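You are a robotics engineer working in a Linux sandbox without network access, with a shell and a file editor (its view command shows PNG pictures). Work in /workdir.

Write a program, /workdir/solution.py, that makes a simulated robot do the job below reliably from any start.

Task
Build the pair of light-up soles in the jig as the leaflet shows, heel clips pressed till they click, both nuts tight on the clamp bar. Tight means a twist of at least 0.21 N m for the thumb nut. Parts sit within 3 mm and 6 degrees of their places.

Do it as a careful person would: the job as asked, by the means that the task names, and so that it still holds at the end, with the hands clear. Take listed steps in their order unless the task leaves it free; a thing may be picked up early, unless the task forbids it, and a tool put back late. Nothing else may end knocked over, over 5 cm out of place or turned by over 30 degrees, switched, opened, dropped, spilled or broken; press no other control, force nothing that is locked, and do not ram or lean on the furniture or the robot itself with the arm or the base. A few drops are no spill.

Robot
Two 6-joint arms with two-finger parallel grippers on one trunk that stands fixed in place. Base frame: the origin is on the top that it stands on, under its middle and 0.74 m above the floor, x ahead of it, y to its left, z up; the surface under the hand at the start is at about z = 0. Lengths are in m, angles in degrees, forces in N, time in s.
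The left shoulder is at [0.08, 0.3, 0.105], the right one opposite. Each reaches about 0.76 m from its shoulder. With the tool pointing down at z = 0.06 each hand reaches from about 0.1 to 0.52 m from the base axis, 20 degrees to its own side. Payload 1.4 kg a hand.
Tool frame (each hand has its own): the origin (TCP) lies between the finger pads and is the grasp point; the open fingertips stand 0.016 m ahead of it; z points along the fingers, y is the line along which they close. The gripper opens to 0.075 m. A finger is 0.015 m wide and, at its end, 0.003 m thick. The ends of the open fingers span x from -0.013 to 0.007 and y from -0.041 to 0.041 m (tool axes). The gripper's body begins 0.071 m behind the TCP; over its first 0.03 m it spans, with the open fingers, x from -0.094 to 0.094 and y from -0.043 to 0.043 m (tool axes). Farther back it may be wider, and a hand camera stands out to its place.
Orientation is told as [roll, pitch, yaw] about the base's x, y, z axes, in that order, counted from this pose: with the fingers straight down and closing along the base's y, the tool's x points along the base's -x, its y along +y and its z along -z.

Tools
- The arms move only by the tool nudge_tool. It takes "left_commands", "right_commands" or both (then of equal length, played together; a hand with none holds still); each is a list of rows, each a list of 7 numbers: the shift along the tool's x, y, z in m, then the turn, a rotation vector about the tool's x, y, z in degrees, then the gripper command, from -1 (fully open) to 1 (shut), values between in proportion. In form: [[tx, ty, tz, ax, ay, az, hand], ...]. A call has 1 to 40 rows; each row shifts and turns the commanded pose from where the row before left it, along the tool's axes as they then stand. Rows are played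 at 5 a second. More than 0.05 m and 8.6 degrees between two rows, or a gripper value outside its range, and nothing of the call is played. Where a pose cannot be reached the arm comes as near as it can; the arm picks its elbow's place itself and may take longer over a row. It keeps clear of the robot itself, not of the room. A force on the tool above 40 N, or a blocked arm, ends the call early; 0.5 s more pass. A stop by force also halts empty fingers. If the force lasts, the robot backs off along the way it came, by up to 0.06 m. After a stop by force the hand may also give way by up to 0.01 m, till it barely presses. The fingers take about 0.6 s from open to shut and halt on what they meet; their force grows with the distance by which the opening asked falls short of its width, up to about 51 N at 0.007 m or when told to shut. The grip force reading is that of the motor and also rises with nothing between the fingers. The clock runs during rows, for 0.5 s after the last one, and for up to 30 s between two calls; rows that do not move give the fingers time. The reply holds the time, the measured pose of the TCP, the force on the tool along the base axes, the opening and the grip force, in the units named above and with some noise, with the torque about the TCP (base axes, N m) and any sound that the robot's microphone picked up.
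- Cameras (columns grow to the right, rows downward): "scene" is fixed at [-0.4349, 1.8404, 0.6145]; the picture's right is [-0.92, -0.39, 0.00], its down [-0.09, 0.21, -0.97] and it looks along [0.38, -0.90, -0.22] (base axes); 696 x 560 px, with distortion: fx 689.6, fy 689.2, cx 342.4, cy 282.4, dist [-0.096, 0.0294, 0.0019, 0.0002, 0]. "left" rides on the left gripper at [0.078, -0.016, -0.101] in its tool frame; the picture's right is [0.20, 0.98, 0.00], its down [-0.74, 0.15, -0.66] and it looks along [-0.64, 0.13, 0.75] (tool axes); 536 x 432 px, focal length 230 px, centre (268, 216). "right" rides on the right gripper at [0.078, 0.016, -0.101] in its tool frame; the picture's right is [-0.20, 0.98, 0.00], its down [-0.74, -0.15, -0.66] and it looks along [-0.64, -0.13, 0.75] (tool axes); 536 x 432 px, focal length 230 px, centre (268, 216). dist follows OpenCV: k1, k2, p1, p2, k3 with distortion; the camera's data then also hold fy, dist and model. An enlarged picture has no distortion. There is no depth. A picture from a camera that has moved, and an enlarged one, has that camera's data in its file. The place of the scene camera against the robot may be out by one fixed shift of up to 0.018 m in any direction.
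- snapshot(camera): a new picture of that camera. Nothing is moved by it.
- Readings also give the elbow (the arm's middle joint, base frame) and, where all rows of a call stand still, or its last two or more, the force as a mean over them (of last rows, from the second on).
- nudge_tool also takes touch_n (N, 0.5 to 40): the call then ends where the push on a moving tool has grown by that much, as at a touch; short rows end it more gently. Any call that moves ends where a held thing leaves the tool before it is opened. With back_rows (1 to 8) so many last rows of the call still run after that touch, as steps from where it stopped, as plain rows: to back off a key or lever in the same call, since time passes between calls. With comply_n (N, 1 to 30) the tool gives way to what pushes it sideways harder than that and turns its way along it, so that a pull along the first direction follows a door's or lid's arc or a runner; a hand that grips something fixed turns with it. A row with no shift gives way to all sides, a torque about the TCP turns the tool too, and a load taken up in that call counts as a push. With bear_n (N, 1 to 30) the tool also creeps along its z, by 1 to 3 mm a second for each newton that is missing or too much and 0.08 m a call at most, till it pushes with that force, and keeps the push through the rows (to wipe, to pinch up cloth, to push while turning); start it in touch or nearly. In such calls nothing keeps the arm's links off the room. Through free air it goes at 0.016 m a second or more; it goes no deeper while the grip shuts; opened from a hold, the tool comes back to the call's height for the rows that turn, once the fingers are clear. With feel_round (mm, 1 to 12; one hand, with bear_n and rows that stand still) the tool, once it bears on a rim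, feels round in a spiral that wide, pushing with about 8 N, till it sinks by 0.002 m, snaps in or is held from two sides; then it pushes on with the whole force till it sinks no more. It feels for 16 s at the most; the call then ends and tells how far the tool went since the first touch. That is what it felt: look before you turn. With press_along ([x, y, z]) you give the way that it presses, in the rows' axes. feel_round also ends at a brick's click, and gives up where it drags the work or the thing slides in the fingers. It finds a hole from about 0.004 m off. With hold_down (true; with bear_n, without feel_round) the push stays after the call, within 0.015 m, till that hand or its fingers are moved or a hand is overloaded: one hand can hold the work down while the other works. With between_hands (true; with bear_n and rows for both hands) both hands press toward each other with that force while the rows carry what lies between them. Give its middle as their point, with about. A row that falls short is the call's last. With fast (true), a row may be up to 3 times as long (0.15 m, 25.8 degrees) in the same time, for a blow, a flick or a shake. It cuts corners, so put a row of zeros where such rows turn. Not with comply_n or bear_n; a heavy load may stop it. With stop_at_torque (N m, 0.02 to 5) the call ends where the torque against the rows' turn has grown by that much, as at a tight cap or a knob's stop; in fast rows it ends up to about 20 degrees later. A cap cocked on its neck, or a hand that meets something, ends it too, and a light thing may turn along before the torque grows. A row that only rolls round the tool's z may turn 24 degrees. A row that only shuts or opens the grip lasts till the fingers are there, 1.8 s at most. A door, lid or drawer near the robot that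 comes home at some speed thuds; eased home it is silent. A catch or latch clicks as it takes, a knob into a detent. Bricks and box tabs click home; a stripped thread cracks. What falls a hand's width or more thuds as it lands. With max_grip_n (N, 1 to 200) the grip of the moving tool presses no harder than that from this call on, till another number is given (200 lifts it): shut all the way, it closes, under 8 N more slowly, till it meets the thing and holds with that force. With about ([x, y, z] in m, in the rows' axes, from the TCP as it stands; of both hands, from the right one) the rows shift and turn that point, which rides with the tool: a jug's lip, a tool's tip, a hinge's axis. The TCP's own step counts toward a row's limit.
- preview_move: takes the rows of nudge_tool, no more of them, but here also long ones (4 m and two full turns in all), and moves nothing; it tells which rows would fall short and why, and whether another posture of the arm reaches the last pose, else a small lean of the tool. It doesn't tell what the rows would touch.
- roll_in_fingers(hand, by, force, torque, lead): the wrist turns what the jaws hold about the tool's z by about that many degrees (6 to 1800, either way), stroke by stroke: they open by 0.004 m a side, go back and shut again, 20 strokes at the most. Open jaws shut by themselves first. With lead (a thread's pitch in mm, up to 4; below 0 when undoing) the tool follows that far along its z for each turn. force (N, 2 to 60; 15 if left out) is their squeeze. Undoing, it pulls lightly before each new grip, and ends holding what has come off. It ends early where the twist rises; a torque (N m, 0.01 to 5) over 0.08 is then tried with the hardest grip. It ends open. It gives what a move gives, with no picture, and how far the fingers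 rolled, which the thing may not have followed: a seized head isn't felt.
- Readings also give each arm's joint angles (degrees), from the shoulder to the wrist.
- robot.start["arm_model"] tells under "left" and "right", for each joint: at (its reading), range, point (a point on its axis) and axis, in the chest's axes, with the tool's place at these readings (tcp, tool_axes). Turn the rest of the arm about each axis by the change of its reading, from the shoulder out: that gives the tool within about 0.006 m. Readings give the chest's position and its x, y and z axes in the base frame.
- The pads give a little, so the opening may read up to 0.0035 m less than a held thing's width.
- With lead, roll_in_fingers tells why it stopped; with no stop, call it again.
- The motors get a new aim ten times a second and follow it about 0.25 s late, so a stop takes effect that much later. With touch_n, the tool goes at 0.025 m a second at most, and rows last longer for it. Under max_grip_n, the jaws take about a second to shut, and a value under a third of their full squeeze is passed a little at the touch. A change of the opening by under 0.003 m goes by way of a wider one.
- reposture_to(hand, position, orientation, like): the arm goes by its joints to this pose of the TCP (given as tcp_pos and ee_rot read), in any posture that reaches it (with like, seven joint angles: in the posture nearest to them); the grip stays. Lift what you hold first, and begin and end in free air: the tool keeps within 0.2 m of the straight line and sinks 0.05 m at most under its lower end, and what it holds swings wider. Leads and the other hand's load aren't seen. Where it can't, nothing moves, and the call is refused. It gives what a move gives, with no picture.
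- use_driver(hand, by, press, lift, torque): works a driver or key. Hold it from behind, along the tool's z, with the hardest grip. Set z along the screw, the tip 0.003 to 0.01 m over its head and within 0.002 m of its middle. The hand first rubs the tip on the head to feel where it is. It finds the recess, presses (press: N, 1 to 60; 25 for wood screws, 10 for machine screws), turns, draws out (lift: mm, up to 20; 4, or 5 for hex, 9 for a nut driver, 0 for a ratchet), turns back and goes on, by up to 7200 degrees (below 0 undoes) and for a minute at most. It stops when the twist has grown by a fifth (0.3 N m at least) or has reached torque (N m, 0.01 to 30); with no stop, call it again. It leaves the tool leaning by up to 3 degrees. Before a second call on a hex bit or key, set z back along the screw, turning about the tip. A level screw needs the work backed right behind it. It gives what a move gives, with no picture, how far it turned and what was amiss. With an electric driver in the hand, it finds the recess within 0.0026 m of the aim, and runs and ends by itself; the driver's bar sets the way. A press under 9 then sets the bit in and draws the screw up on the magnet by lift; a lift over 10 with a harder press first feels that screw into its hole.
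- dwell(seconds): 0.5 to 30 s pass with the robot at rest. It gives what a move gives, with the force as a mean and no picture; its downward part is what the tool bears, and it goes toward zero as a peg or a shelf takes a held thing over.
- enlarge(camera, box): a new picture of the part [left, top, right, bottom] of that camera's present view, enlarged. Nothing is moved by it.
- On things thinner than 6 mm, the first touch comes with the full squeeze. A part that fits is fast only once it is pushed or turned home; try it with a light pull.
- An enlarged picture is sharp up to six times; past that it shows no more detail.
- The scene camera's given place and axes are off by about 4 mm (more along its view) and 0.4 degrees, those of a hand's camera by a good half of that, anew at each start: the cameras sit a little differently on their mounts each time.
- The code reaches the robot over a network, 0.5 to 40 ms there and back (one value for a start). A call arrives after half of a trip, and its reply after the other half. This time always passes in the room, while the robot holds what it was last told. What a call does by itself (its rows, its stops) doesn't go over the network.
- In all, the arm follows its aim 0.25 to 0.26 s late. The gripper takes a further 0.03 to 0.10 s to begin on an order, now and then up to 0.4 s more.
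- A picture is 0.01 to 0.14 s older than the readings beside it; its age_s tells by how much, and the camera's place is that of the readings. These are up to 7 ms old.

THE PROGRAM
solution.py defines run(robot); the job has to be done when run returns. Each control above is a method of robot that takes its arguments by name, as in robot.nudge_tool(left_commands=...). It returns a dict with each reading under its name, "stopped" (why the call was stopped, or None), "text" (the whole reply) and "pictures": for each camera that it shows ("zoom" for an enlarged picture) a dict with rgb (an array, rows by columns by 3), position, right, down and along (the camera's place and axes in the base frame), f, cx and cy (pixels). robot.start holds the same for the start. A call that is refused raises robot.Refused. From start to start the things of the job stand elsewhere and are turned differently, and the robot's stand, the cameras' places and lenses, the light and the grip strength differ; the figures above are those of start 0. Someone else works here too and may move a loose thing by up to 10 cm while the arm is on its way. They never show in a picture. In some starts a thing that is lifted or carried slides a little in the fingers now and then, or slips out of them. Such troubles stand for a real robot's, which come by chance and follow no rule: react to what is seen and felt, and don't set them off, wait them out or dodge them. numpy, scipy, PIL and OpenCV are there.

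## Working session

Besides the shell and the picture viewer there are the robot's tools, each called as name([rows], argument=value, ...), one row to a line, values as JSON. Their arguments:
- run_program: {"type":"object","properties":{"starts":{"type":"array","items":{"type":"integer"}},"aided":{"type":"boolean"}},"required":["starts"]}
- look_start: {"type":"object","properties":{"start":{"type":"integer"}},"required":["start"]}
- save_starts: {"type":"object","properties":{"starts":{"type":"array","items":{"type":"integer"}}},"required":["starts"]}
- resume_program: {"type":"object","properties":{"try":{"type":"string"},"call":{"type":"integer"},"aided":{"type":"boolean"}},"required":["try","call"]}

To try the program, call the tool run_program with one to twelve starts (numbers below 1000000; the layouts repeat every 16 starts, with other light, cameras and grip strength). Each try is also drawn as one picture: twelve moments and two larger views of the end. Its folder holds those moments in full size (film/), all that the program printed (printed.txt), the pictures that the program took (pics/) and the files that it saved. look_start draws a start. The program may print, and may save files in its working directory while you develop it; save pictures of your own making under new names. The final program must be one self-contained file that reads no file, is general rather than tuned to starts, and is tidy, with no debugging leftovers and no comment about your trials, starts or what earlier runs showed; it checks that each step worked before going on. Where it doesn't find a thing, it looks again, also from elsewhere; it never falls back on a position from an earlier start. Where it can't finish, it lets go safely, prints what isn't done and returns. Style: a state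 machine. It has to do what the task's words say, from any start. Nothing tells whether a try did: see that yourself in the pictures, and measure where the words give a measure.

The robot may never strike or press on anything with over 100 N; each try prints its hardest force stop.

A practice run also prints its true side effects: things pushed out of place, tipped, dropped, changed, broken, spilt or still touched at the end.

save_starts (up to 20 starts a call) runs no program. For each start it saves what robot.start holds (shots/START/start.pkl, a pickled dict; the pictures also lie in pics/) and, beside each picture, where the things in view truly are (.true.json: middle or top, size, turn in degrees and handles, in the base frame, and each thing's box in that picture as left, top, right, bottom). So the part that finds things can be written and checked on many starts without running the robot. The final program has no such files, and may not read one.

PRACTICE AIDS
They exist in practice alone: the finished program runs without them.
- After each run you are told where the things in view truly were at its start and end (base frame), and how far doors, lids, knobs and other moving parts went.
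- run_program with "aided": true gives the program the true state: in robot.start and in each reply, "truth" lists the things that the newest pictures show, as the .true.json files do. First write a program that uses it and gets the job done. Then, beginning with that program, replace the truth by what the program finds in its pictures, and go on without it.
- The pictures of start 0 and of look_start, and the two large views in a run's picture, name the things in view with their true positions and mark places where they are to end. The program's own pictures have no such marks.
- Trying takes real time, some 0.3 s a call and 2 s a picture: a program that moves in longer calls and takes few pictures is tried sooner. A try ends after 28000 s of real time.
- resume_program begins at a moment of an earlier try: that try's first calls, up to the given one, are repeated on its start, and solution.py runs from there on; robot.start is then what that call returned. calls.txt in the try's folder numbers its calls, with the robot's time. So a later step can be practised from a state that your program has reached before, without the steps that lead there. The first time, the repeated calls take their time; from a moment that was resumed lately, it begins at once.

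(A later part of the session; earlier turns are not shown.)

View /workdir/runs/002_start1/pics/001_zoom.png

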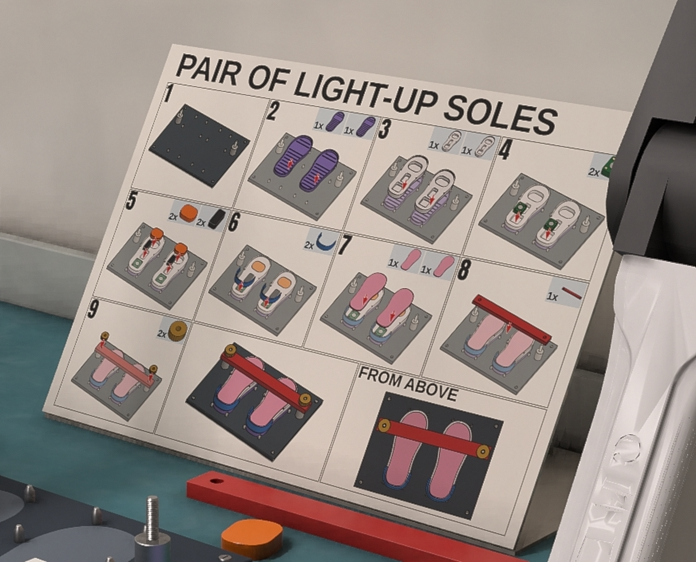

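View /workdir/runs/002_start1/film.png

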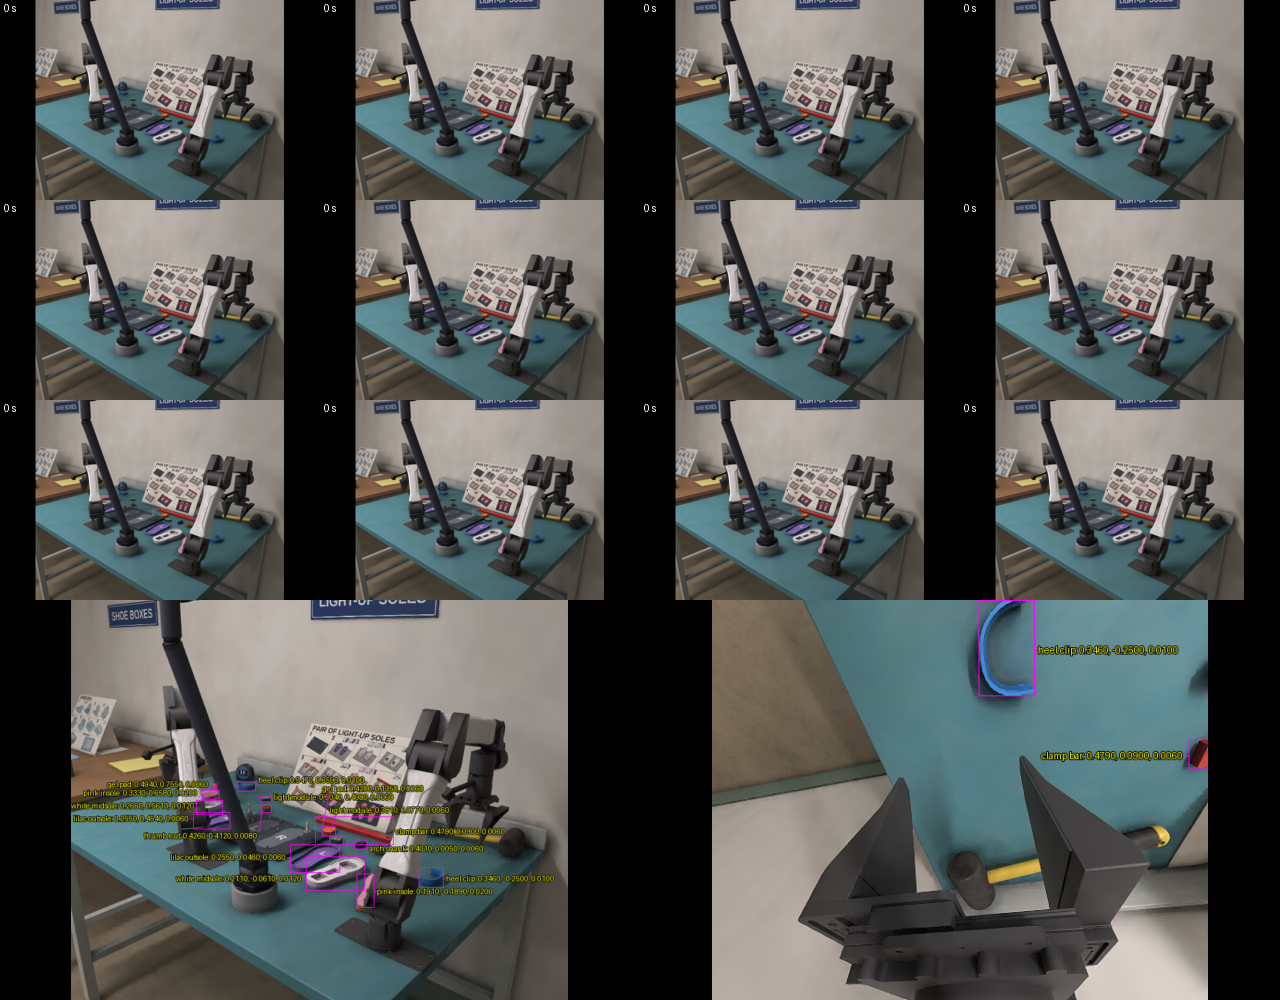

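```bash
cd /workdir; cat > dev/mont.py <<'E'
import sys
from PIL import Image, ImageDraw
def mont(files,out,cols=3,scale=1.0,labels=None):
    ims=[Image.open(f).convert('RGB') if isinstance(f,str) else Image.fromarray(f) for f in files]
    if scale!=1: ims=[i.resize((int(i.width*scale),int(i.height*scale)),Image.LANCZOS) for i in ims]
    w=max(i.width for i in ims);h=max(i.height for i in ims)
    cols=min(cols,len(ims))
    rows=(len(ims)+cols-1)//cols
    W=Image.new('RGB',(w*cols,h*rows))
    d=ImageDraw.Draw(W)
    for k,i in enumerate(ims):
        W.paste(i,((k%cols)*w,(k//cols)*h))
        lab=labels[k] if labels else (files[k].split('/')[-1] if isinstance(files[k],str) else str(k))
        d.text(((k%cols)*w+3,(k//cols)*h+3),lab,fill=(255,255,0))
    W.save(out)
if __name__=='__main__':
    mont(sys.argv[4:],sys.argv[1],int(sys.argv[2]),float(sys.argv[3]))
E
python3 dev/mont.py tmp/a.png 3 1 runs/002_start1/pics/00[2-7]_zoom.png
```

```text
(no output)
```

View /workdir/tmp/a.png

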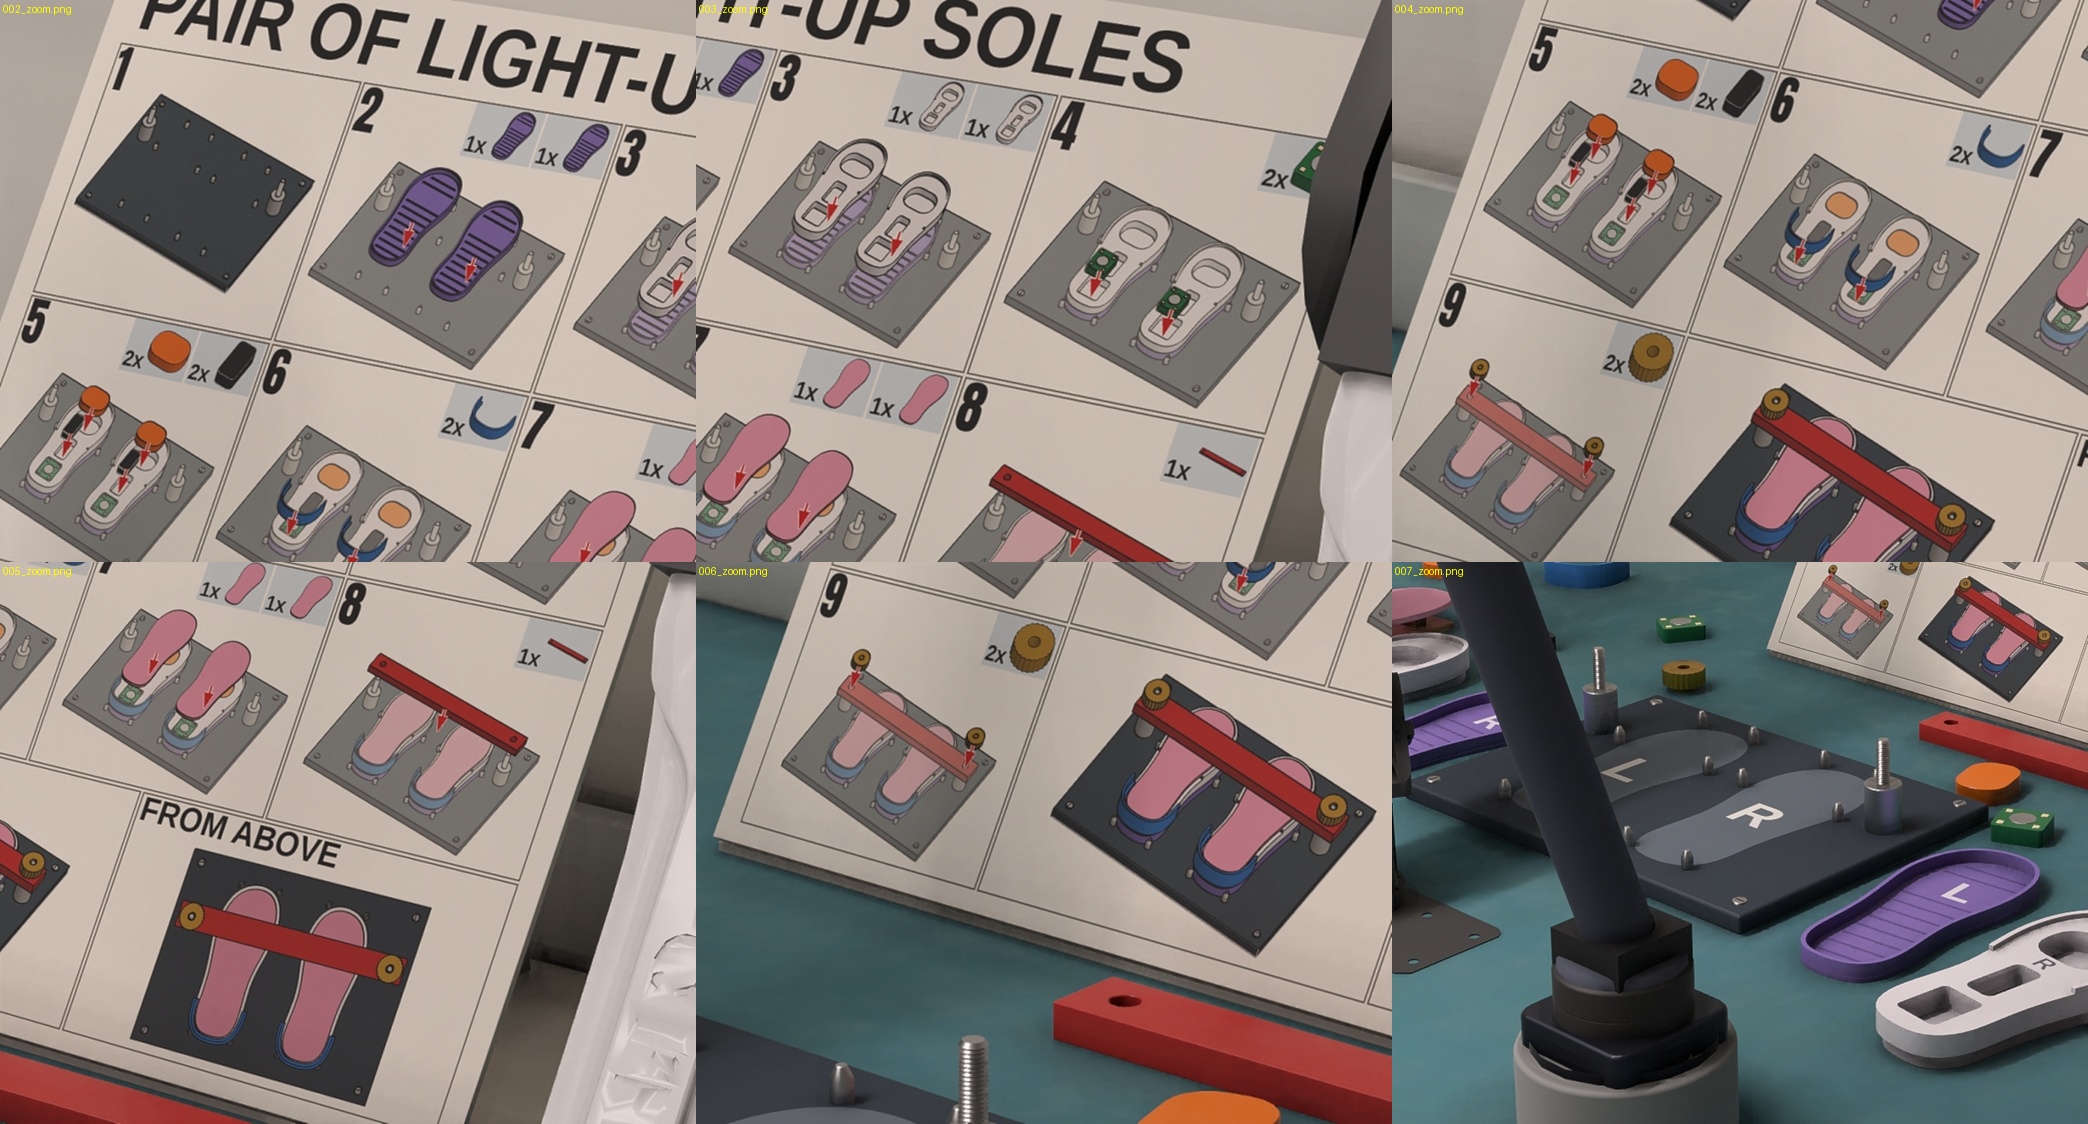

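```bash
cd /workdir; cat > dev/layouts.py <<'E'
import json,sys,numpy as np,cv2
col={'lilac outsole':(160,100,220),'white midsole':(255,255,255),'light module':(0,200,0),'arch shank':(120,120,120),'gel pad':(255,140,0),'pink insole':(255,160,200),'clamp bar':(255,0,0),'heel clip':(60,120,255),'thumb nut':(200,180,0)}
S=300
W=np.zeros((4*240,4*520,3),np.uint8)
for s in range(16):
    t=json.load(open(f'shots/{s}/pics/000_scene.true.json'))['things']
    im=np.zeros((240,520,3),np.uint8)+30
    P=lambda x,y:(int(260-y*S),int(230-x*S))
    for y in(.3,-.3): cv2.circle(im,P(.06,y),10,(200,200,200),1); cv2.circle(im,P(.06,y),int(.55*S),(70,70,70),1)
    for x in t:
        a=np.radians(x['yaw']);R=np.array([[np.cos(a),-np.sin(a)],[np.sin(a),np.cos(a)]])
        c=np.array([[1,1],[1,-1],[-1,-1],[-1,1]])*np.array(x['size'][:2])/2
        p=c@R.T+x['centre'][:2]
        cv2.polylines(im,[np.array([P(*q) for q in p])],True,col[x['name']],1)
    cv2.putText(im,str(s),(5,20),0,.6,(255,255,255))
    W[(s//4)*240:(s//4+1)*240,(s%4)*520:(s%4+1)*520]=im
    print(s,[ (x['centre'][:2],x['yaw']) for x in t if x['name'] in('lilac outsole','clamp bar')], json.load(open(f'shots/{s}/pics/000_scene.json'))['position'])
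cv2.imwrite('tmp/a.png',W[...,::-1])
E
python3 dev/layouts.py; python3 dev/mont.py tmp/b.png 4 0.75 shots/{7,8,9,10,11,12,13,14,15}/pics/000_scene.png
```

```text
0 [([0.305, -0.354], -86.0), ([0.305, 0.054], -93.0), ([0.476, -0.164], -88.0)] [-0.4349, 1.8404, 0.6145]
1 [([0.255, 0.046], -86.0), ([0.255, 0.454], -93.0), ([0.479, 0.09], 92.0)] [-0.636, -0.7246, 0.5758]
2 [([0.255, 0.046], -86.0), ([0.264, 0.461], -89.0), ([0.448, 0.226], -87.0)] [-0.0627, 1.1578, 0.4437]
3 [([0.255, -0.354], -86.0), ([0.231, 0.055], -93.0), ([0.45, -0.196], -103.0)] [-0.3863, 0.9076, 0.6582]
4 [([0.255, -0.354], -86.0), ([0.255, 0.054], -93.0), ([0.45, -0.161], -87.0)] [-0.2146, -1.4109, 0.5731]
5 [([0.255, 0.046], -86.0), ([0.215, 0.463], -90.0), ([0.428, 0.303], -82.0)] [-0.3846, -0.4101, 0.5412]
6 [([0.215, 0.045], -90.0), ([0.15, 0.433], 81.0), ([0.438, 0.269], -89.0)] [-0.1767, 1.0747, 0.5456]
7 [([0.254, -0.354], -86.0), ([0.255, 0.054], -93.0), ([0.428, -0.18], -88.0)] [-0.0891, -1.0197, 0.4898]
8 [([0.243, -0.351], 97.0), ([0.246, 0.052], -91.0), ([0.456, -0.228], -95.0)] [-0.3756, -1.2544, 0.4578]
9 [([0.203, -0.335], 89.0), ([0.226, 0.059], -89.0), ([0.427, -0.16], 87.0)] [-0.3067, -1.2425, 0.5699]
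10 [([0.292, -0.352], -90.0), ([0.305, 0.054], -93.0), ([0.49, -0.087], 82.0)] [0.0775, -0.8766, 0.9123]
11 [([0.236, 0.099], -93.0), ([0.305, 0.504], -93.0), ([0.48, 0.214], -89.0)] [-0.1839, 1.1819, 0.347]
12 [([0.305, -0.354], -86.0), ([0.29, 0.057], -92.0), ([0.492, -0.156], -101.0)] [-0.096, -1.0234, 0.3785]
13 [([0.255, -0.354], -86.0), ([0.255, 0.054], -93.0), ([0.421, -0.217], -92.0)] [-0.28, -0.9448, 0.3428]
14 [([0.255, -0.354], -86.0), ([0.273, 0.105], 132.0), ([0.428, -0.136], -87.0)] [-0.2294, 0.5775, 0.5709]
15 [([0.255, -0.354], -86.0), ([0.255, 0.054], -93.0), ([0.449, -0.179], -83.0)] [-0.6151, 0.7683, 0.7273]
```

View /workdir/tmp/a.png

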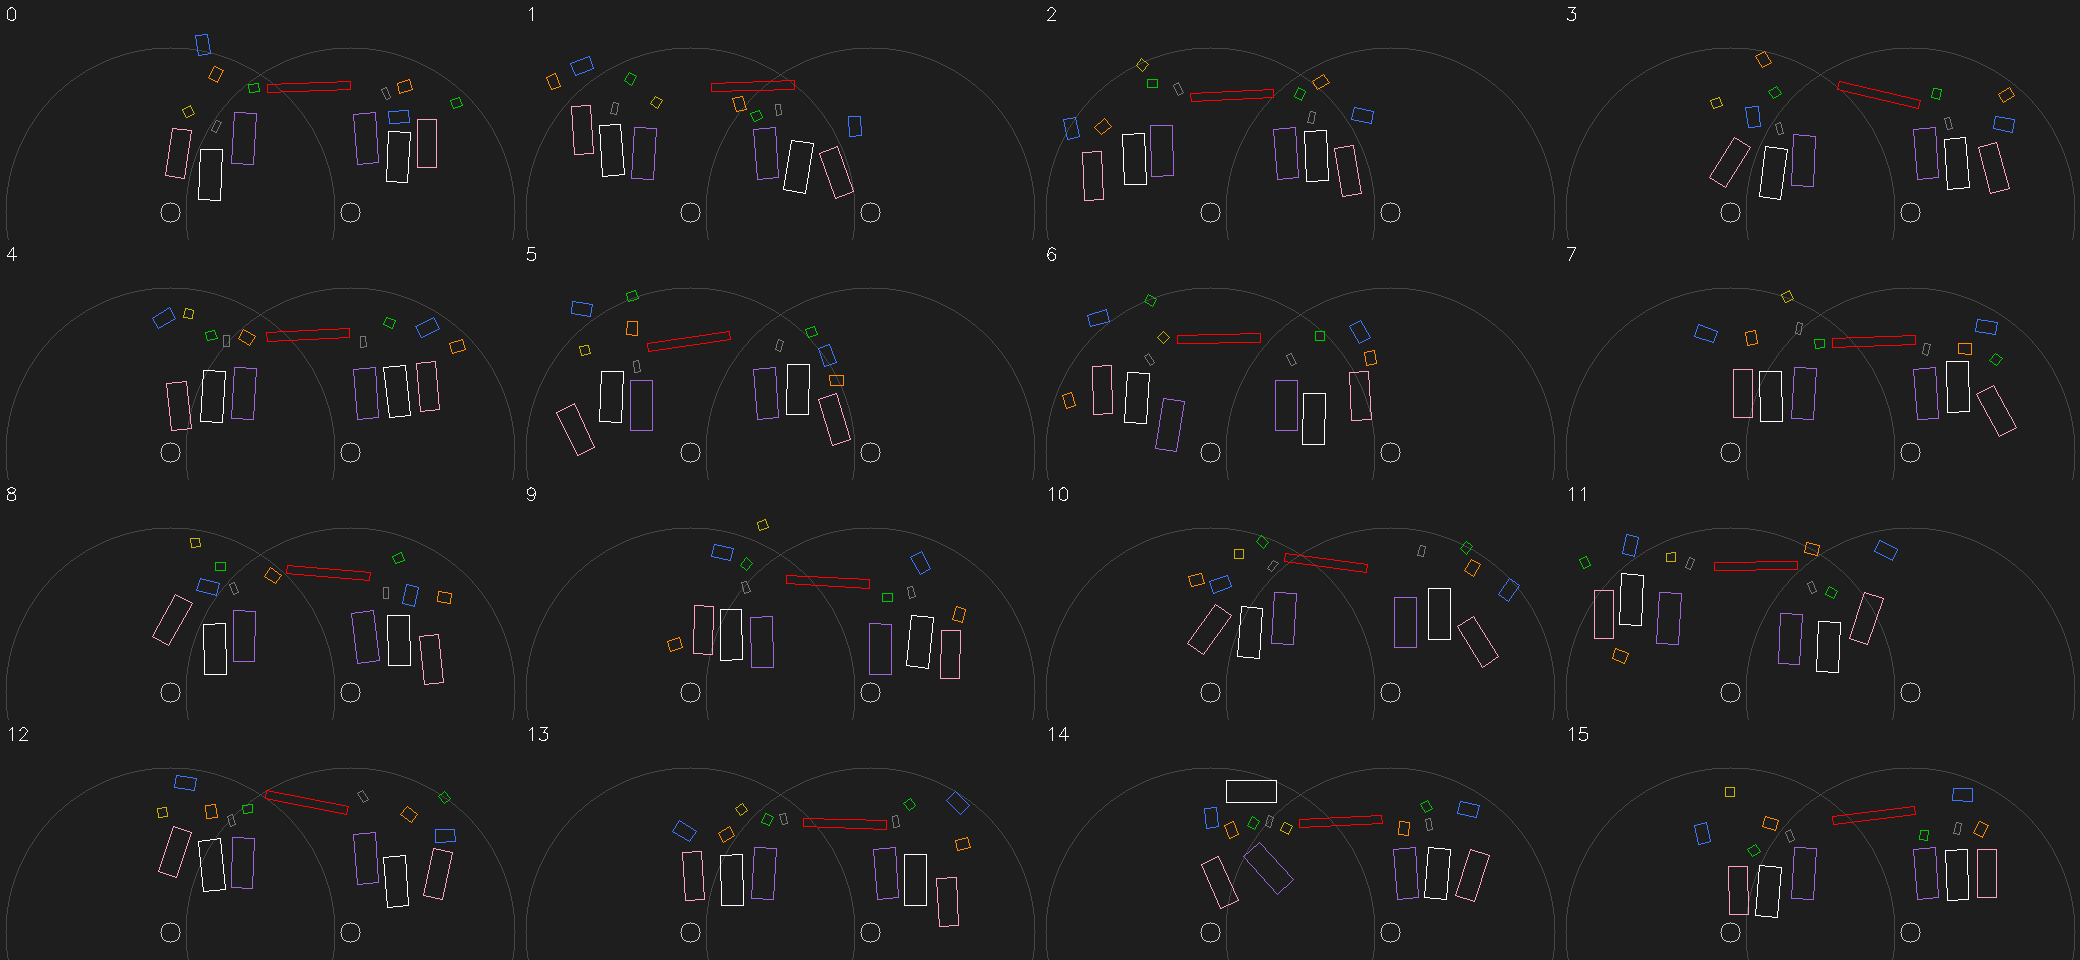

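View /workdir/tmp/b.png

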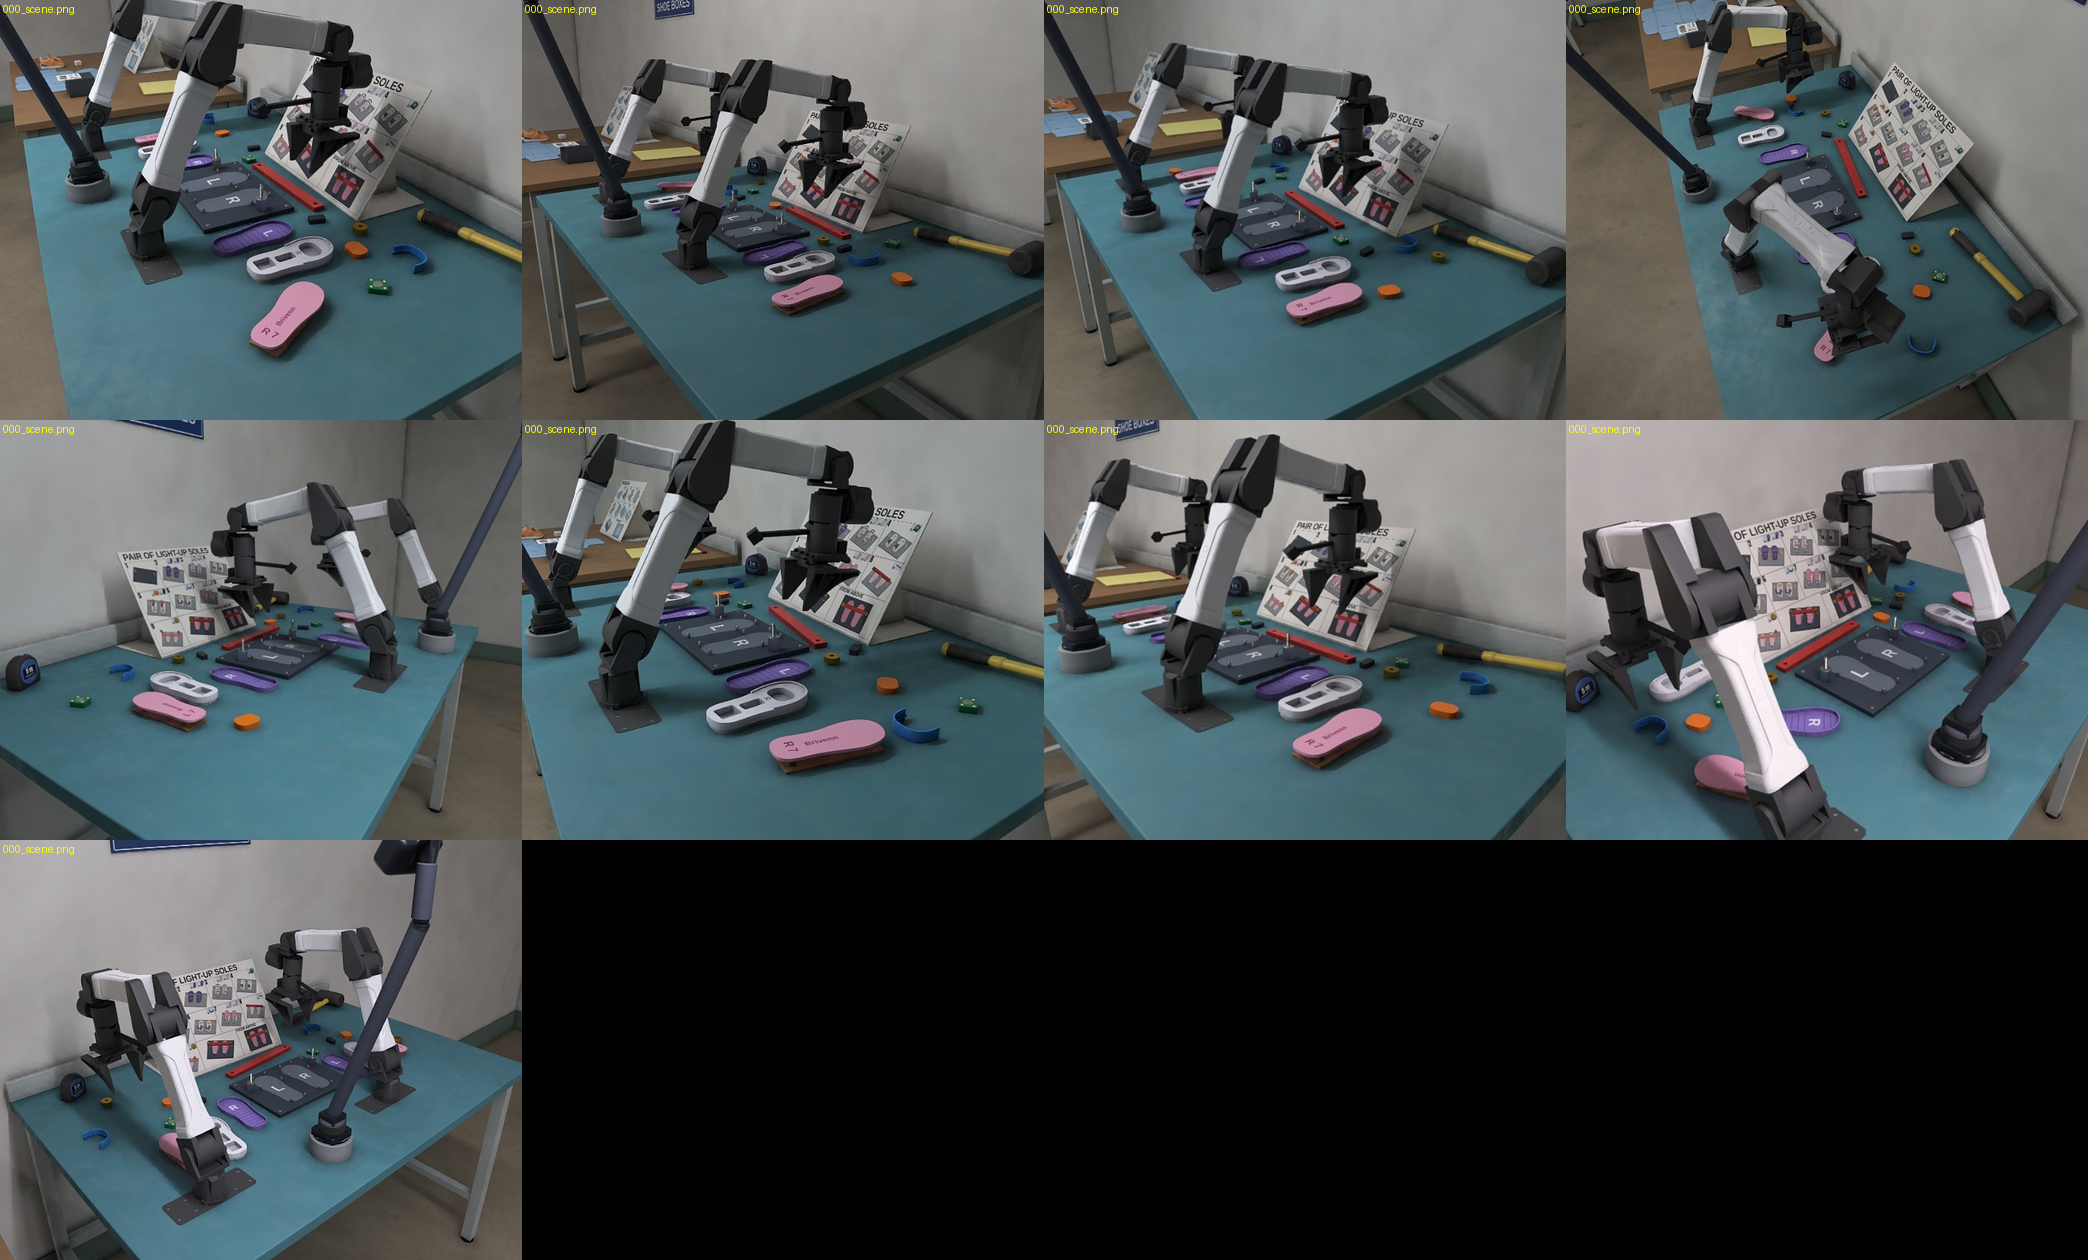

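```bash
cd /workdir; cat > solution.py <<'E'
import numpy as np, time, os, sys, pickle
def run(robot):
    print(os.getcwd(), os.listdir('.'), os.path.exists('/workdir/dev'), os.cpu_count())
    def show(tag,r,t0):
        print('==',tag,'%.2f s real'%(time.time()-t0), list(r.get('pictures',{}).keys()), r['stopped'], [k for k in r if k not in robot.start])
        print(r['text'])
    t=time.time(); show('preview',robot.preview_move(right_commands=[[0,0,-0.05,0,0,0,-1],[-0.2,0,0,0,0,0,-1]]),t)
    t=time.time(); show('zero',robot.nudge_tool(right_commands=[[0,0,0,0,0,0,-1]]*3),t)
    t=time.time(); show('up',robot.nudge_tool(right_commands=[[0.02,0.02,-0.01,0,0,0,-1]]*5),t)
    def brief(tag,r): print(tag,r['time_s'],r['right_tcp_pos'],r['right_ee_rot'],r['right_ft_force'],r['right_joint angles'])
    t=time.time()
    for i in range(3): brief('zero',robot.nudge_tool(right_commands=[[0,0,0,0,0,0,-1]]))
    for ax in range(3):
        for sg in (1,-1):
            for i in range(8):
                row=[0,0,0,0,0,0,-1]; row[ax]=0.001*sg
                brief('%d %d'%(ax,sg),robot.nudge_tool(right_commands=[row]))
    print(time.time()-t)
    t=time.time(); show('snap',robot.snapshot(camera='right'),t)
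    t=time.time(); show('dwell',robot.dwell(seconds=1),t)
    t=time.time(); show('enl',robot.enlarge(camera='right',box=[0,0,536,432]),t)
    t=time.time(); show('enl',robot.enlarge(camera='right',box=[134,0,402,216]),t)
    t=time.time(); show('rep',robot.reposture_to(hand='right',position=[0.25,-0.2,0.15],orientation=[0,0,0]),t)
E
```

```text
(no output)
```

run_program(starts=[4])

```text
start 4: the program ran to its end; ended at 42 s after 59 calls; force stops 0; side effects: none; picture: runs/003_start4/film.png
truly, at the start (base frame, m): lilac outsole middle [0.255, -0.354, 0.006], turned -86.0 degrees; white midsole middle [0.245, 0.157, 0.012], turned -93.0 degrees; light module middle [0.449, 0.162, 0.006], turned -165.0 degrees; arch shank middle [0.429, 0.112, 0.006], turned -89.0 degrees; gel pad middle [0.441, 0.044, 0.006], turned 60.0 degrees; pink insole middle [0.213, 0.27, 0.02], turned -84.0 degrees; lilac outsole middle [0.255, 0.054, 0.006], turned -93.0 degrees; white midsole middle [0.262, -0.458, 0.012], turned -84.0 degrees; light module middle [0.491, -0.431, 0.006], turned -22.0 degrees; arch shank middle [0.428, -0.344, 0.006], turned -88.0 degrees; gel pad middle [0.412, -0.659, 0.006], turned 107.0 degrees; pink insole middle [0.278, -0.56, 0.02], turned -86.0 degrees; clamp bar middle [0.45, -0.161, 0.006], turned -87.0 degrees; heel clip middle [0.506, 0.319, 0.01], turned 121.0 degrees; thumb nut middle [0.521, 0.238, 0.008], turned -100.0 degrees; heel clip middle [0.476, -0.558, 0.01], turned -63.0 degrees
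truly, at the end (base frame, m): lilac outsole middle [0.255, -0.354, 0.006], turned -86.0 degrees; white midsole middle [0.245, 0.157, 0.012], turned -93.0 degrees; light module middle [0.449, 0.162, 0.006], turned -165.0 degrees; arch shank middle [0.429, 0.112, 0.006], turned -89.0 degrees; gel pad middle [0.441, 0.044, 0.006], turned 60.0 degrees; pink insole middle [0.213, 0.27, 0.02], turned -84.0 degrees; lilac outsole middle [0.255, 0.054, 0.006], turned -93.0 degrees; white midsole middle [0.262, -0.458, 0.012], turned -84.0 degrees; light module middle [0.491, -0.431, 0.006], turned -22.0 degrees; arch shank middle [0.428, -0.344, 0.006], turned -88.0 degrees; gel pad middle [0.412, -0.659, 0.006], turned 107.0 degrees; pink insole middle [0.278, -0.56, 0.02], turned -86.0 degrees; clamp bar middle [0.45, -0.161, 0.006], turned -87.0 degrees; heel clip middle [0.506, 0.319, 0.01], turned 121.0 degrees; thumb nut middle [0.521, 0.238, 0.008], turned -100.0 degrees; heel clip middle [0.476, -0.558, 0.01], turned -63.0 degrees
, -0.2034, 0.1661] [0.3, 1.6, 0.1] [0.0, 0.6, 0.1] [18.1, 8.9, 0.0, 85.9, 86.6, 89.2, 18.0]
2 -1 36.5 [0.3044, -0.2032, 0.167] [0.3, 1.6, 0.1] [-0.1, 0.0, -0.8] [18.1, 9.0, 0.0, 85.6, 86.8, 89.2, 18.0]
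2 -1 37.2 [0.3042, -0.2034, 0.1683] [0.4, 1.6, 0.1] [-0.2, 0.0, 0.3] [18.1, 9.0, 0.0, 85.3, 87.1, 89.2, 18.0]
2 -1 37.9 [0.3041, -0.2036, 0.1697] [0.4, 1.6, 0.1] [0.0, -0.2, -0.1] [18.1, 9.0, 0.0, 85.0, 87.4, 89.2, 18.0]
2 -1 38.6 [0.3039, -0.2036, 0.1699] [0.3, 1.6, 0.1] [-0.5, -0.3, -0.2] [18.1, 9.0, 0.0, 85.0, 87.5, 89.2, 18.0]
2 -1 39.3 [0.3039, -0.2036, 0.1699] [0.3, 1.6, 0.1] [-0.1, 0.0, 0.3] [18.1, 9.0, 0.0, 85.0, 87.5, 89.2, 18.0]
19.574135541915894
== snap 0.76 s real ['right'] None ['taken']
taken
== dwell 0.58 s real [] None ['left_mean force', 'right_mean force']
time_s: 40.9
left_tcp_pos: [0.3952, 0.2969, 0.1157]
left_ee_rot: [-0.3, 1.8, 0.0]
left_ft_force: [0.9, -0.2, 0.6]
left_mean force: [-0.12, 0.08, 0.11]
left_torque: [-0.01, 0.0, 0.02]
left_finger_gap: 0.0751
left_grip_force: 0.1
left_joint angles: [0.3, 25.7, 0.0, 75.4, 80.7, 89.7, 0.3]
left_elbow: [0.195, 0.2987, 0.3428]
right_tcp_pos: [0.3039, -0.2036, 0.1699]
right_ee_rot: [0.3, 1.6, 0.1]
right_ft_force: [-0.7, 0.0, 0.7]
right_mean force: [-0.34, -0.22, -0.51]
right_torque: [0.01, -0.02, -0.02]
right_finger_gap: 0.075
right_grip_force: 0.1
right_joint angles: [18.1, 9.0, 0.0, 85.0, 87.5, 89.2, 18.0]
right_elbow: [0.1201, -0.2783, 0.3652]
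chest position: [-0.0001, -0.0, 0.1051]
chest axes: [[1.0, 0.0, 0.0], [0.0, 1.0, 0.0], [0.0, 0.0, 1.0]]
== enl 0.85 s real ['zoom'] None ['1.00 times; it has an f, cx and cy of its own']
1.00 times; it has an f, cx and cy of its own
== enl 0.44 s real ['zoom'] None ['2.00 times; it has an f, cx and cy of its own']
2.00 times; it has an f, cx and cy of its own
== rep 0.43 s real [] None []
time_s: 41.8
left_tcp_pos: [0.3952, 0.2969, 0.1157]
left_ee_rot: [-0.3, 1.8, 0.0]
left_ft_force: [0.1, -0.1, 0.6]
left_torque: [0.04, -0.02, 0.0]
left_finger_gap: 0.0751
left_grip_force: 0.0
left_joint angles: [0.3, 25.7, 0.0, 75.4, 80.7, 89.7, 0.3]
left_elbow: [0.195, 0.2987, 0.3428]
right_tcp_pos: [0.2509, -0.1998, 0.1502]
right_ee_rot: [0.1, 0.2, -0.1]
right_ft_force: [1.5, -0.1, 1.1]
right_torque: [-0.01, 0.01, 0.02]
right_finger_gap: 0.075
right_grip_force: 0.0
right_joint angles: [23.0, -3.3, 0.0, 102.1, 81.4, 89.9, 23.1]
right_elbow: [0.065, -0.2977, 0.3691]
chest position: [-0.0001, -0.0, 0.1051]
chest axes: [[1.0, 0.0, 0.0], [0.0, 1.0, 0.0], [0.0, 0.0, 1.0]]
```

```bash
cd /workdir; head -c 9000 runs/003_start4/printed.txt | grep -v '^left_\|^chest\|elbow'; ls runs/003_start4/pics; cat runs/003_start4/pics/00[23]*.json
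```

```text
/workdir/runs/003_start4 ['.link', 'solution.py', 'printed.txt', 'pics'] True 2
== preview 0.19 s real [] None ['right hand would fall short']
right hand would fall short: row 1, 2 (row 1: joint 4 at its end (1 is at the shoulder); short by 0.029 m and 0.0 degrees; no clear posture reaches the last pose from here)
== zero 0.47 s real [] None ['left_mean force', 'right_mean force', "right joints allow a turn about the tool's z of"]
time_s: 1.2
right_tcp_pos: [0.3963, -0.2966, 0.1222]
right_ee_rot: [0.3, 1.9, 0.1]
right_ft_force: [-0.4, -1.4, 1.1]
right_mean force: [-0.05, 0.25, -0.02]
right_torque: [0.0, -0.03, -0.02]
right_finger_gap: 0.075
right_grip_force: 0.0
right_joint angles: [0.4, 26.3, 0.0, 73.1, 82.5, 89.7, 0.3]
right joints allow a turn about the tool's z of: [120.0, -120.0]
== up 0.65 s real [] None ['right hand out of reach, approached as far as the arm can', "right joints allow a turn about the tool's z of"]
time_s: 2.7
right_tcp_pos: [0.3054, -0.2022, 0.1695]
right_ee_rot: [0.1, 1.8, 0.2]
right_ft_force: [2.4, -0.1, 1.1]
right_torque: [-0.03, -0.02, 0.02]
right_finger_gap: 0.075
right_grip_force: 0.1
right_joint angles: [18.3, 9.5, 0.0, 84.4, 87.7, 89.3, 18.1]
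right hand out of reach, approached as far as the arm can: row 5 (row 5: joint 4 at its end (1 is at the shoulder); short by 0.01 m and 0.0 degrees)
right joints allow a turn about the tool's z of: [100.0, -140.0]
zero 3.4 [0.3056, -0.2024, 0.1694] [0.1, 1.8, 0.2] [0.3, 0.2, 0.0] [18.3, 9.6, 0.0, 84.4, 87.7, 89.3, 18.1]
zero 4.2 [0.3056, -0.2024, 0.1694] [0.1, 1.8, 0.2] [0.2, -0.6, 0.8] [18.3, 9.6, 0.0, 84.4, 87.7, 89.3, 18.1]
zero 4.9 [0.3056, -0.2024, 0.1694] [0.1, 1.8, 0.2] [0.4, 0.7, -0.5] [18.3, 9.6, 0.0, 84.4, 87.7, 89.3, 18.1]
0 1 5.6 [0.3052, -0.2025, 0.1696] [0.1, 1.8, 0.2] [0.2, -0.2, 1.4] [18.3, 9.4, 0.0, 84.5, 87.7, 89.3, 18.1]
0 1 6.3 [0.3041, -0.2027, 0.1701] [0.1, 1.7, 0.2] [-0.2, 0.0, -0.9] [18.3, 9.2, 0.0, 84.7, 87.7, 89.3, 18.2]
0 1 7.0 [0.3039, -0.203, 0.1703] [0.1, 1.7, 0.1] [1.0, 1.1, -0.4] [18.3, 9.1, 0.0, 84.7, 87.7, 89.3, 18.2]
0 1 7.8 [0.3013, -0.2032, 0.1705] [0.1, 1.7, 0.1] [-0.4, -0.6, 0.6] [18.4, 8.6, 0.0, 85.2, 87.8, 89.3, 18.3]
0 1 8.5 [0.3009, -0.2036, 0.1708] [0.1, 1.7, 0.1] [-0.4, 0.8, 0.9] [18.3, 8.5, 0.0, 85.3, 87.8, 89.3, 18.2]
0 1 9.2 [0.2996, -0.2036, 0.1713] [0.1, 1.7, 0.1] [1.2, 0.8, 1.2] [18.4, 8.2, 0.0, 85.6, 87.8, 89.3, 18.3]
0 1 9.9 [0.2987, -0.2031, 0.1714] [0.1, 1.7, 0.1] [0.9, -0.1, -0.2] [18.6, 8.1, 0.0, 85.6, 87.9, 89.3, 18.4]
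0 1 10.6 [0.2971, -0.2034, 0.1713] [0.1, 2.0, 0.1] [1.2, 0.7, -0.1] [18.6, 8.0, 0.0, 85.9, 88.0, 89.3, 18.5]
0 -1 11.3 [0.2975, -0.204, 0.1711] [0.1, 2.0, 0.0] [0.8, 0.9, -0.7] [18.5, 8.0, 0.0, 85.9, 88.0, 89.3, 18.5]
0 -1 12.1 [0.2977, -0.2036, 0.1714] [0.1, 1.9, 0.0] [-0.4, -0.7, -0.4] [18.5, 8.0, 0.0, 85.8, 88.0, 89.3, 18.5]
0 -1 12.8 [0.2981, -0.2038, 0.1712] [0.1, 1.9, 0.0] [-0.7, 0.2, -0.1] [18.4, 8.1, 0.0, 85.8, 88.0, 89.3, 18.5]
0 -1 13.5 [0.2982, -0.2039, 0.1712] [0.1, 1.9, -0.1] [-0.6, 0.5, 0.0] [18.4, 8.1, 0.0, 85.7, 88.0, 89.3, 18.5]
0 -1 14.2 [0.2999, -0.2033, 0.1713] [0.1, 1.9, -0.1] [-0.6, -0.2, -1.0] [18.4, 8.5, 0.0, 85.3, 88.0, 89.3, 18.5]
0 -1 14.9 [0.3016, -0.2035, 0.1712] [0.1, 1.8, 0.0] [-0.5, -0.1, 0.2] [18.3, 8.7, 0.0, 85.0, 88.0, 89.3, 18.3]
0 -1 15.6 [0.3032, -0.2034, 0.1714] [0.1, 1.8, 0.0] [-1.0, 0.2, -0.5] [18.2, 9.1, 0.0, 84.5, 88.0, 89.3, 18.3]
0 -1 16.4 [0.3034, -0.2038, 0.1714] [0.1, 1.8, 0.0] [-1.2, -0.5, -0.7] [18.2, 9.1, 0.0, 84.5, 88.0, 89.3, 18.2]
1 1 17.1 [0.304, -0.2031, 0.171] [0.1, 1.8, 0.0] [-1.2, 0.2, -0.5] [18.2, 9.3, 0.0, 84.3, 88.0, 89.3, 18.2]
1 1 17.8 [0.3045, -0.2019, 0.1709] [0.2, 1.7, 0.1] [1.0, -0.5, 1.8] [18.4, 9.3, 0.0, 84.3, 87.9, 89.3, 18.3]
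1 1 18.5 [0.304, -0.2014, 0.1712] [0.1, 1.8, 0.1] [0.2, 0.3, -0.2] [18.6, 9.4, 0.0, 84.2, 88.0, 89.3, 18.4]
1 1 19.2 [0.3043, -0.2004, 0.1709] [0.3, 1.6, 0.1] [0.1, -1.6, -0.3] [18.6, 9.4, 0.0, 84.2, 87.8, 89.2, 18.5]
1 1 19.9 [0.3042, -0.1994, 0.171] [0.3, 1.6, 0.2] [-0.1, -0.4, -1.3] [18.8, 9.4, 0.0, 84.2, 87.8, 89.2, 18.7]
1 1 20.7 [0.3038, -0.1982, 0.1709] [0.3, 1.6, 0.2] [-0.8, -0.5, -0.6] [19.1, 9.4, 0.0, 84.2, 87.8, 89.2, 18.9]
1 1 21.4 [0.304, -0.1977, 0.1709] [0.3, 1.6, 0.2] [0.2, 0.1, -0.6] [19.1, 9.5, 0.0, 84.1, 87.8, 89.2, 19.0]
1 1 22.1 [0.3038, -0.1966, 0.1711] [0.3, 1.6, 0.2] [-1.0, 0.4, -0.4] [19.4, 9.4, 0.0, 84.1, 87.8, 89.2, 19.2]
1 -1 22.8 [0.3046, -0.1973, 0.1711] [0.3, 1.6, 0.0] [1.2, 0.6, 1.2] [19.1, 9.5, 0.0, 84.0, 87.8, 89.2, 19.1]
1 -1 23.5 [0.3044, -0.197, 0.1711] [0.3, 1.6, 0.0] [-0.2, 0.4, -0.1] [19.2, 9.5, 0.0, 84.1, 87.8, 89.2, 19.2]
1 -1 24.3 [0.3034, -0.1978, 0.1705] [0.3, 1.7, 0.0] [0.8, -0.5, 0.2] [19.1, 9.4, 0.0, 84.4, 87.8, 89.2, 19.1]
1 -1 25.0 [0.3035, -0.1987, 0.1705] [0.3, 1.8, 0.0] [-0.8, 0.3, 0.0] [18.9, 9.4, 0.0, 84.3, 87.8, 89.2, 18.9]
1 -1 25.7 [0.3038, -0.1996, 0.1705] [0.3, 1.7, 0.0] [1.0, 1.0, 1.4] [18.8, 9.3, 0.0, 84.4, 87.8, 89.2, 18.8]
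1 -1 26.4 [0.3041, -0.2012, 0.1704] [0.3, 1.8, 0.0] [-0.1, 0.3, 0.7] [18.5, 9.4, 0.0, 84.5, 87.8, 89.2, 18.5]
1 -1 27.1 [0.3042, -0.2019, 0.1703] [0.3, 1.7, 0.0] [0.9, -0.2, -0.3] [18.4, 9.3, 0.0, 84.5, 87.8, 89.2, 18.3]
1 -1 27.8 [0.3047, -0.2026, 0.1706] [0.3, 1.7, 0.0] [1.7, 0.4, 0.5] [18.2, 9.3, 0.0, 84.5, 87.8, 89.2, 18.2]
2 1 28.6 [0.3047, -0.2027, 0.1706] [0.3, 1.7, 0.0] [0.4, 0.0, 0.4] [18.2, 9.3, 0.0, 84.5, 87.8, 89.2, 18.2]
2 1 29.3 [0.3045, -0.2027, 0.1698] [0.3, 1.8, 0.0] [0.5, 0.6, 1.2] [18.2, 9.3, 0.0, 84.7, 87.7, 89.2, 18.2]
2 1 30.0 [0.3043, -0.2027, 0.1688] [0.3, 1.8, 0.0] [1.1, 0.2, 0.1] [18.2, 9.3, 0.0, 84.9, 87.5, 89.2, 18.2]
2 1 30.7 [0.3047, -0.2034, 0.167] [0.3, 1.9, 0.0] [0.7, 0.1, -0.3] [18.0, 9.3, 0.0, 85.3, 87.1, 89.2, 18.0]
2 1 31.4 [0.3042, -0.2042, 0.1655] [0.3, 1.8, 0.0] [-0.7, 0.5, -0.2] [18.0, 9.0, 0.0, 86.0, 86.7, 89.2, 17.9]
2 1 32.1 [0.3046, -0.2029, 0.1647] [0.3, 1.8, 0.1] [0.5, 0.1, 0.3] [18.2, 9.1, 0.0, 86.1, 86.4, 89.2, 18.0]
2 1 32.9 [0.3045, -0.2032, 0.1633] [0.3, 1.8, 0.1] [0.1, 0.4, 0.0] [18.1, 9.1, 0.0, 86.4, 86.2, 89.2, 18.0]
2 1 33.6 [0.3041, -0.2029, 0.163] [0.3, 1.8, 0.2] [1.0, 0.3, 1.0] [18.2, 8.9, 0.0, 86.6, 86.0, 89.2, 18.0]
2 -1 34.3 [0.3042, -0.2033, 0.1631] [0.3, 1.8, 0.1] [-0.2, -0.1, -0.2] [18.1, 8.9, 0.0, 86.6, 86.1, 89.2, 18.0]
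2 -1 35.0 [0.3041, -0.2031, 0.164] [0.3, 1.8, 0.2] [-0.4, -0.4, -1.4] [18.2, 9.0, 0.0, 86.4, 86.3, 89.2, 18.0]
2 -1 35.7 [0.3042, -0.2034, 0.1661] [0.3, 1.6, 0.1] [0.0, 0.6, 0.1] [18.1, 8.9, 0.0, 85.9, 86.6, 89.2, 18.0]
2 -1 36.5 [0.3044, -0.2032, 0.167] [0.3, 1.6, 0.1] [-0.1, 0.0, -0.8] [18.1, 9.0, 0.0, 85.6, 86.8, 89.2, 18.0]
2 -1 37.2 [0.3042, -0.2034, 0.1683] [0.4, 1.6, 0.1] [-0.2, 0.0, 0.3] [18.1, 9.0, 0.0, 85.3, 87.1, 89.2, 18.0]
2 -1 37.9 [0.3041, -0.2036, 0.1697] [0.4, 1.6, 0.1] [0.0, -0.2, -0.1] [18.1, 9.0, 0.0, 85.0, 87.4, 89.2, 18.0]
2 -1 38.6 [0.3039, -0.2036, 0.1699] [0.3, 1.6, 0.1] [-0.5, -0.3, -0.2] [18.1, 9.0, 0.0, 85.0, 87.5, 89.2, 18.0]
2 -1 39.3 [0.3039, -0.2036, 0.1699] [0.3, 1.6, 0.1] [-0.1, 0.0, 0.3] [18.1, 9.0, 0.0, 85.0, 87.5, 89.2, 18.0]
19.574135541915894
== snap 0.76 s real ['right'] None ['taken']
taken
== dwell 0.58 s real [] None ['left_mean force', 'right_mean force']
time_s: 40.9
right_tcp_pos: [0.3039, -0.2036, 0.1699]
right_ee_rot: [0.3, 1.6, 0.1]
right_ft_force: [-0.7, 0.0, 0.7]
right_mean force: [-0.34, -0.22, -0.51]
right_torque: [0.01, -0.02, -0.02]
right_finger_gap: 0.075
right_grip_force: 0.1
right_joint angles: [18.1, 9.0, 0.0, 85.0, 87.5, 89.2, 18.0]
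== enl 0.85 s real ['zoom'] None ['1.00 times; it has an f, cx and cy of its own']
1.00 times; it has an f, cx and cy of its own
== enl 0.44 s real ['zoom'] None ['2.00 times; it has an f, cx and cy of its own']
2.00 times; it has an f, cx and cy of
000_left.json
000_left.png
000_right.json
000_right.png
000_scene.json
000_scene.png
062_right.json
062_right.png
065_zoom.json
065_zoom.png
066_zoom.json
066_zoom.pngcat: 'runs/003_start4/pics/00[23]*.json': No such file or directory
```

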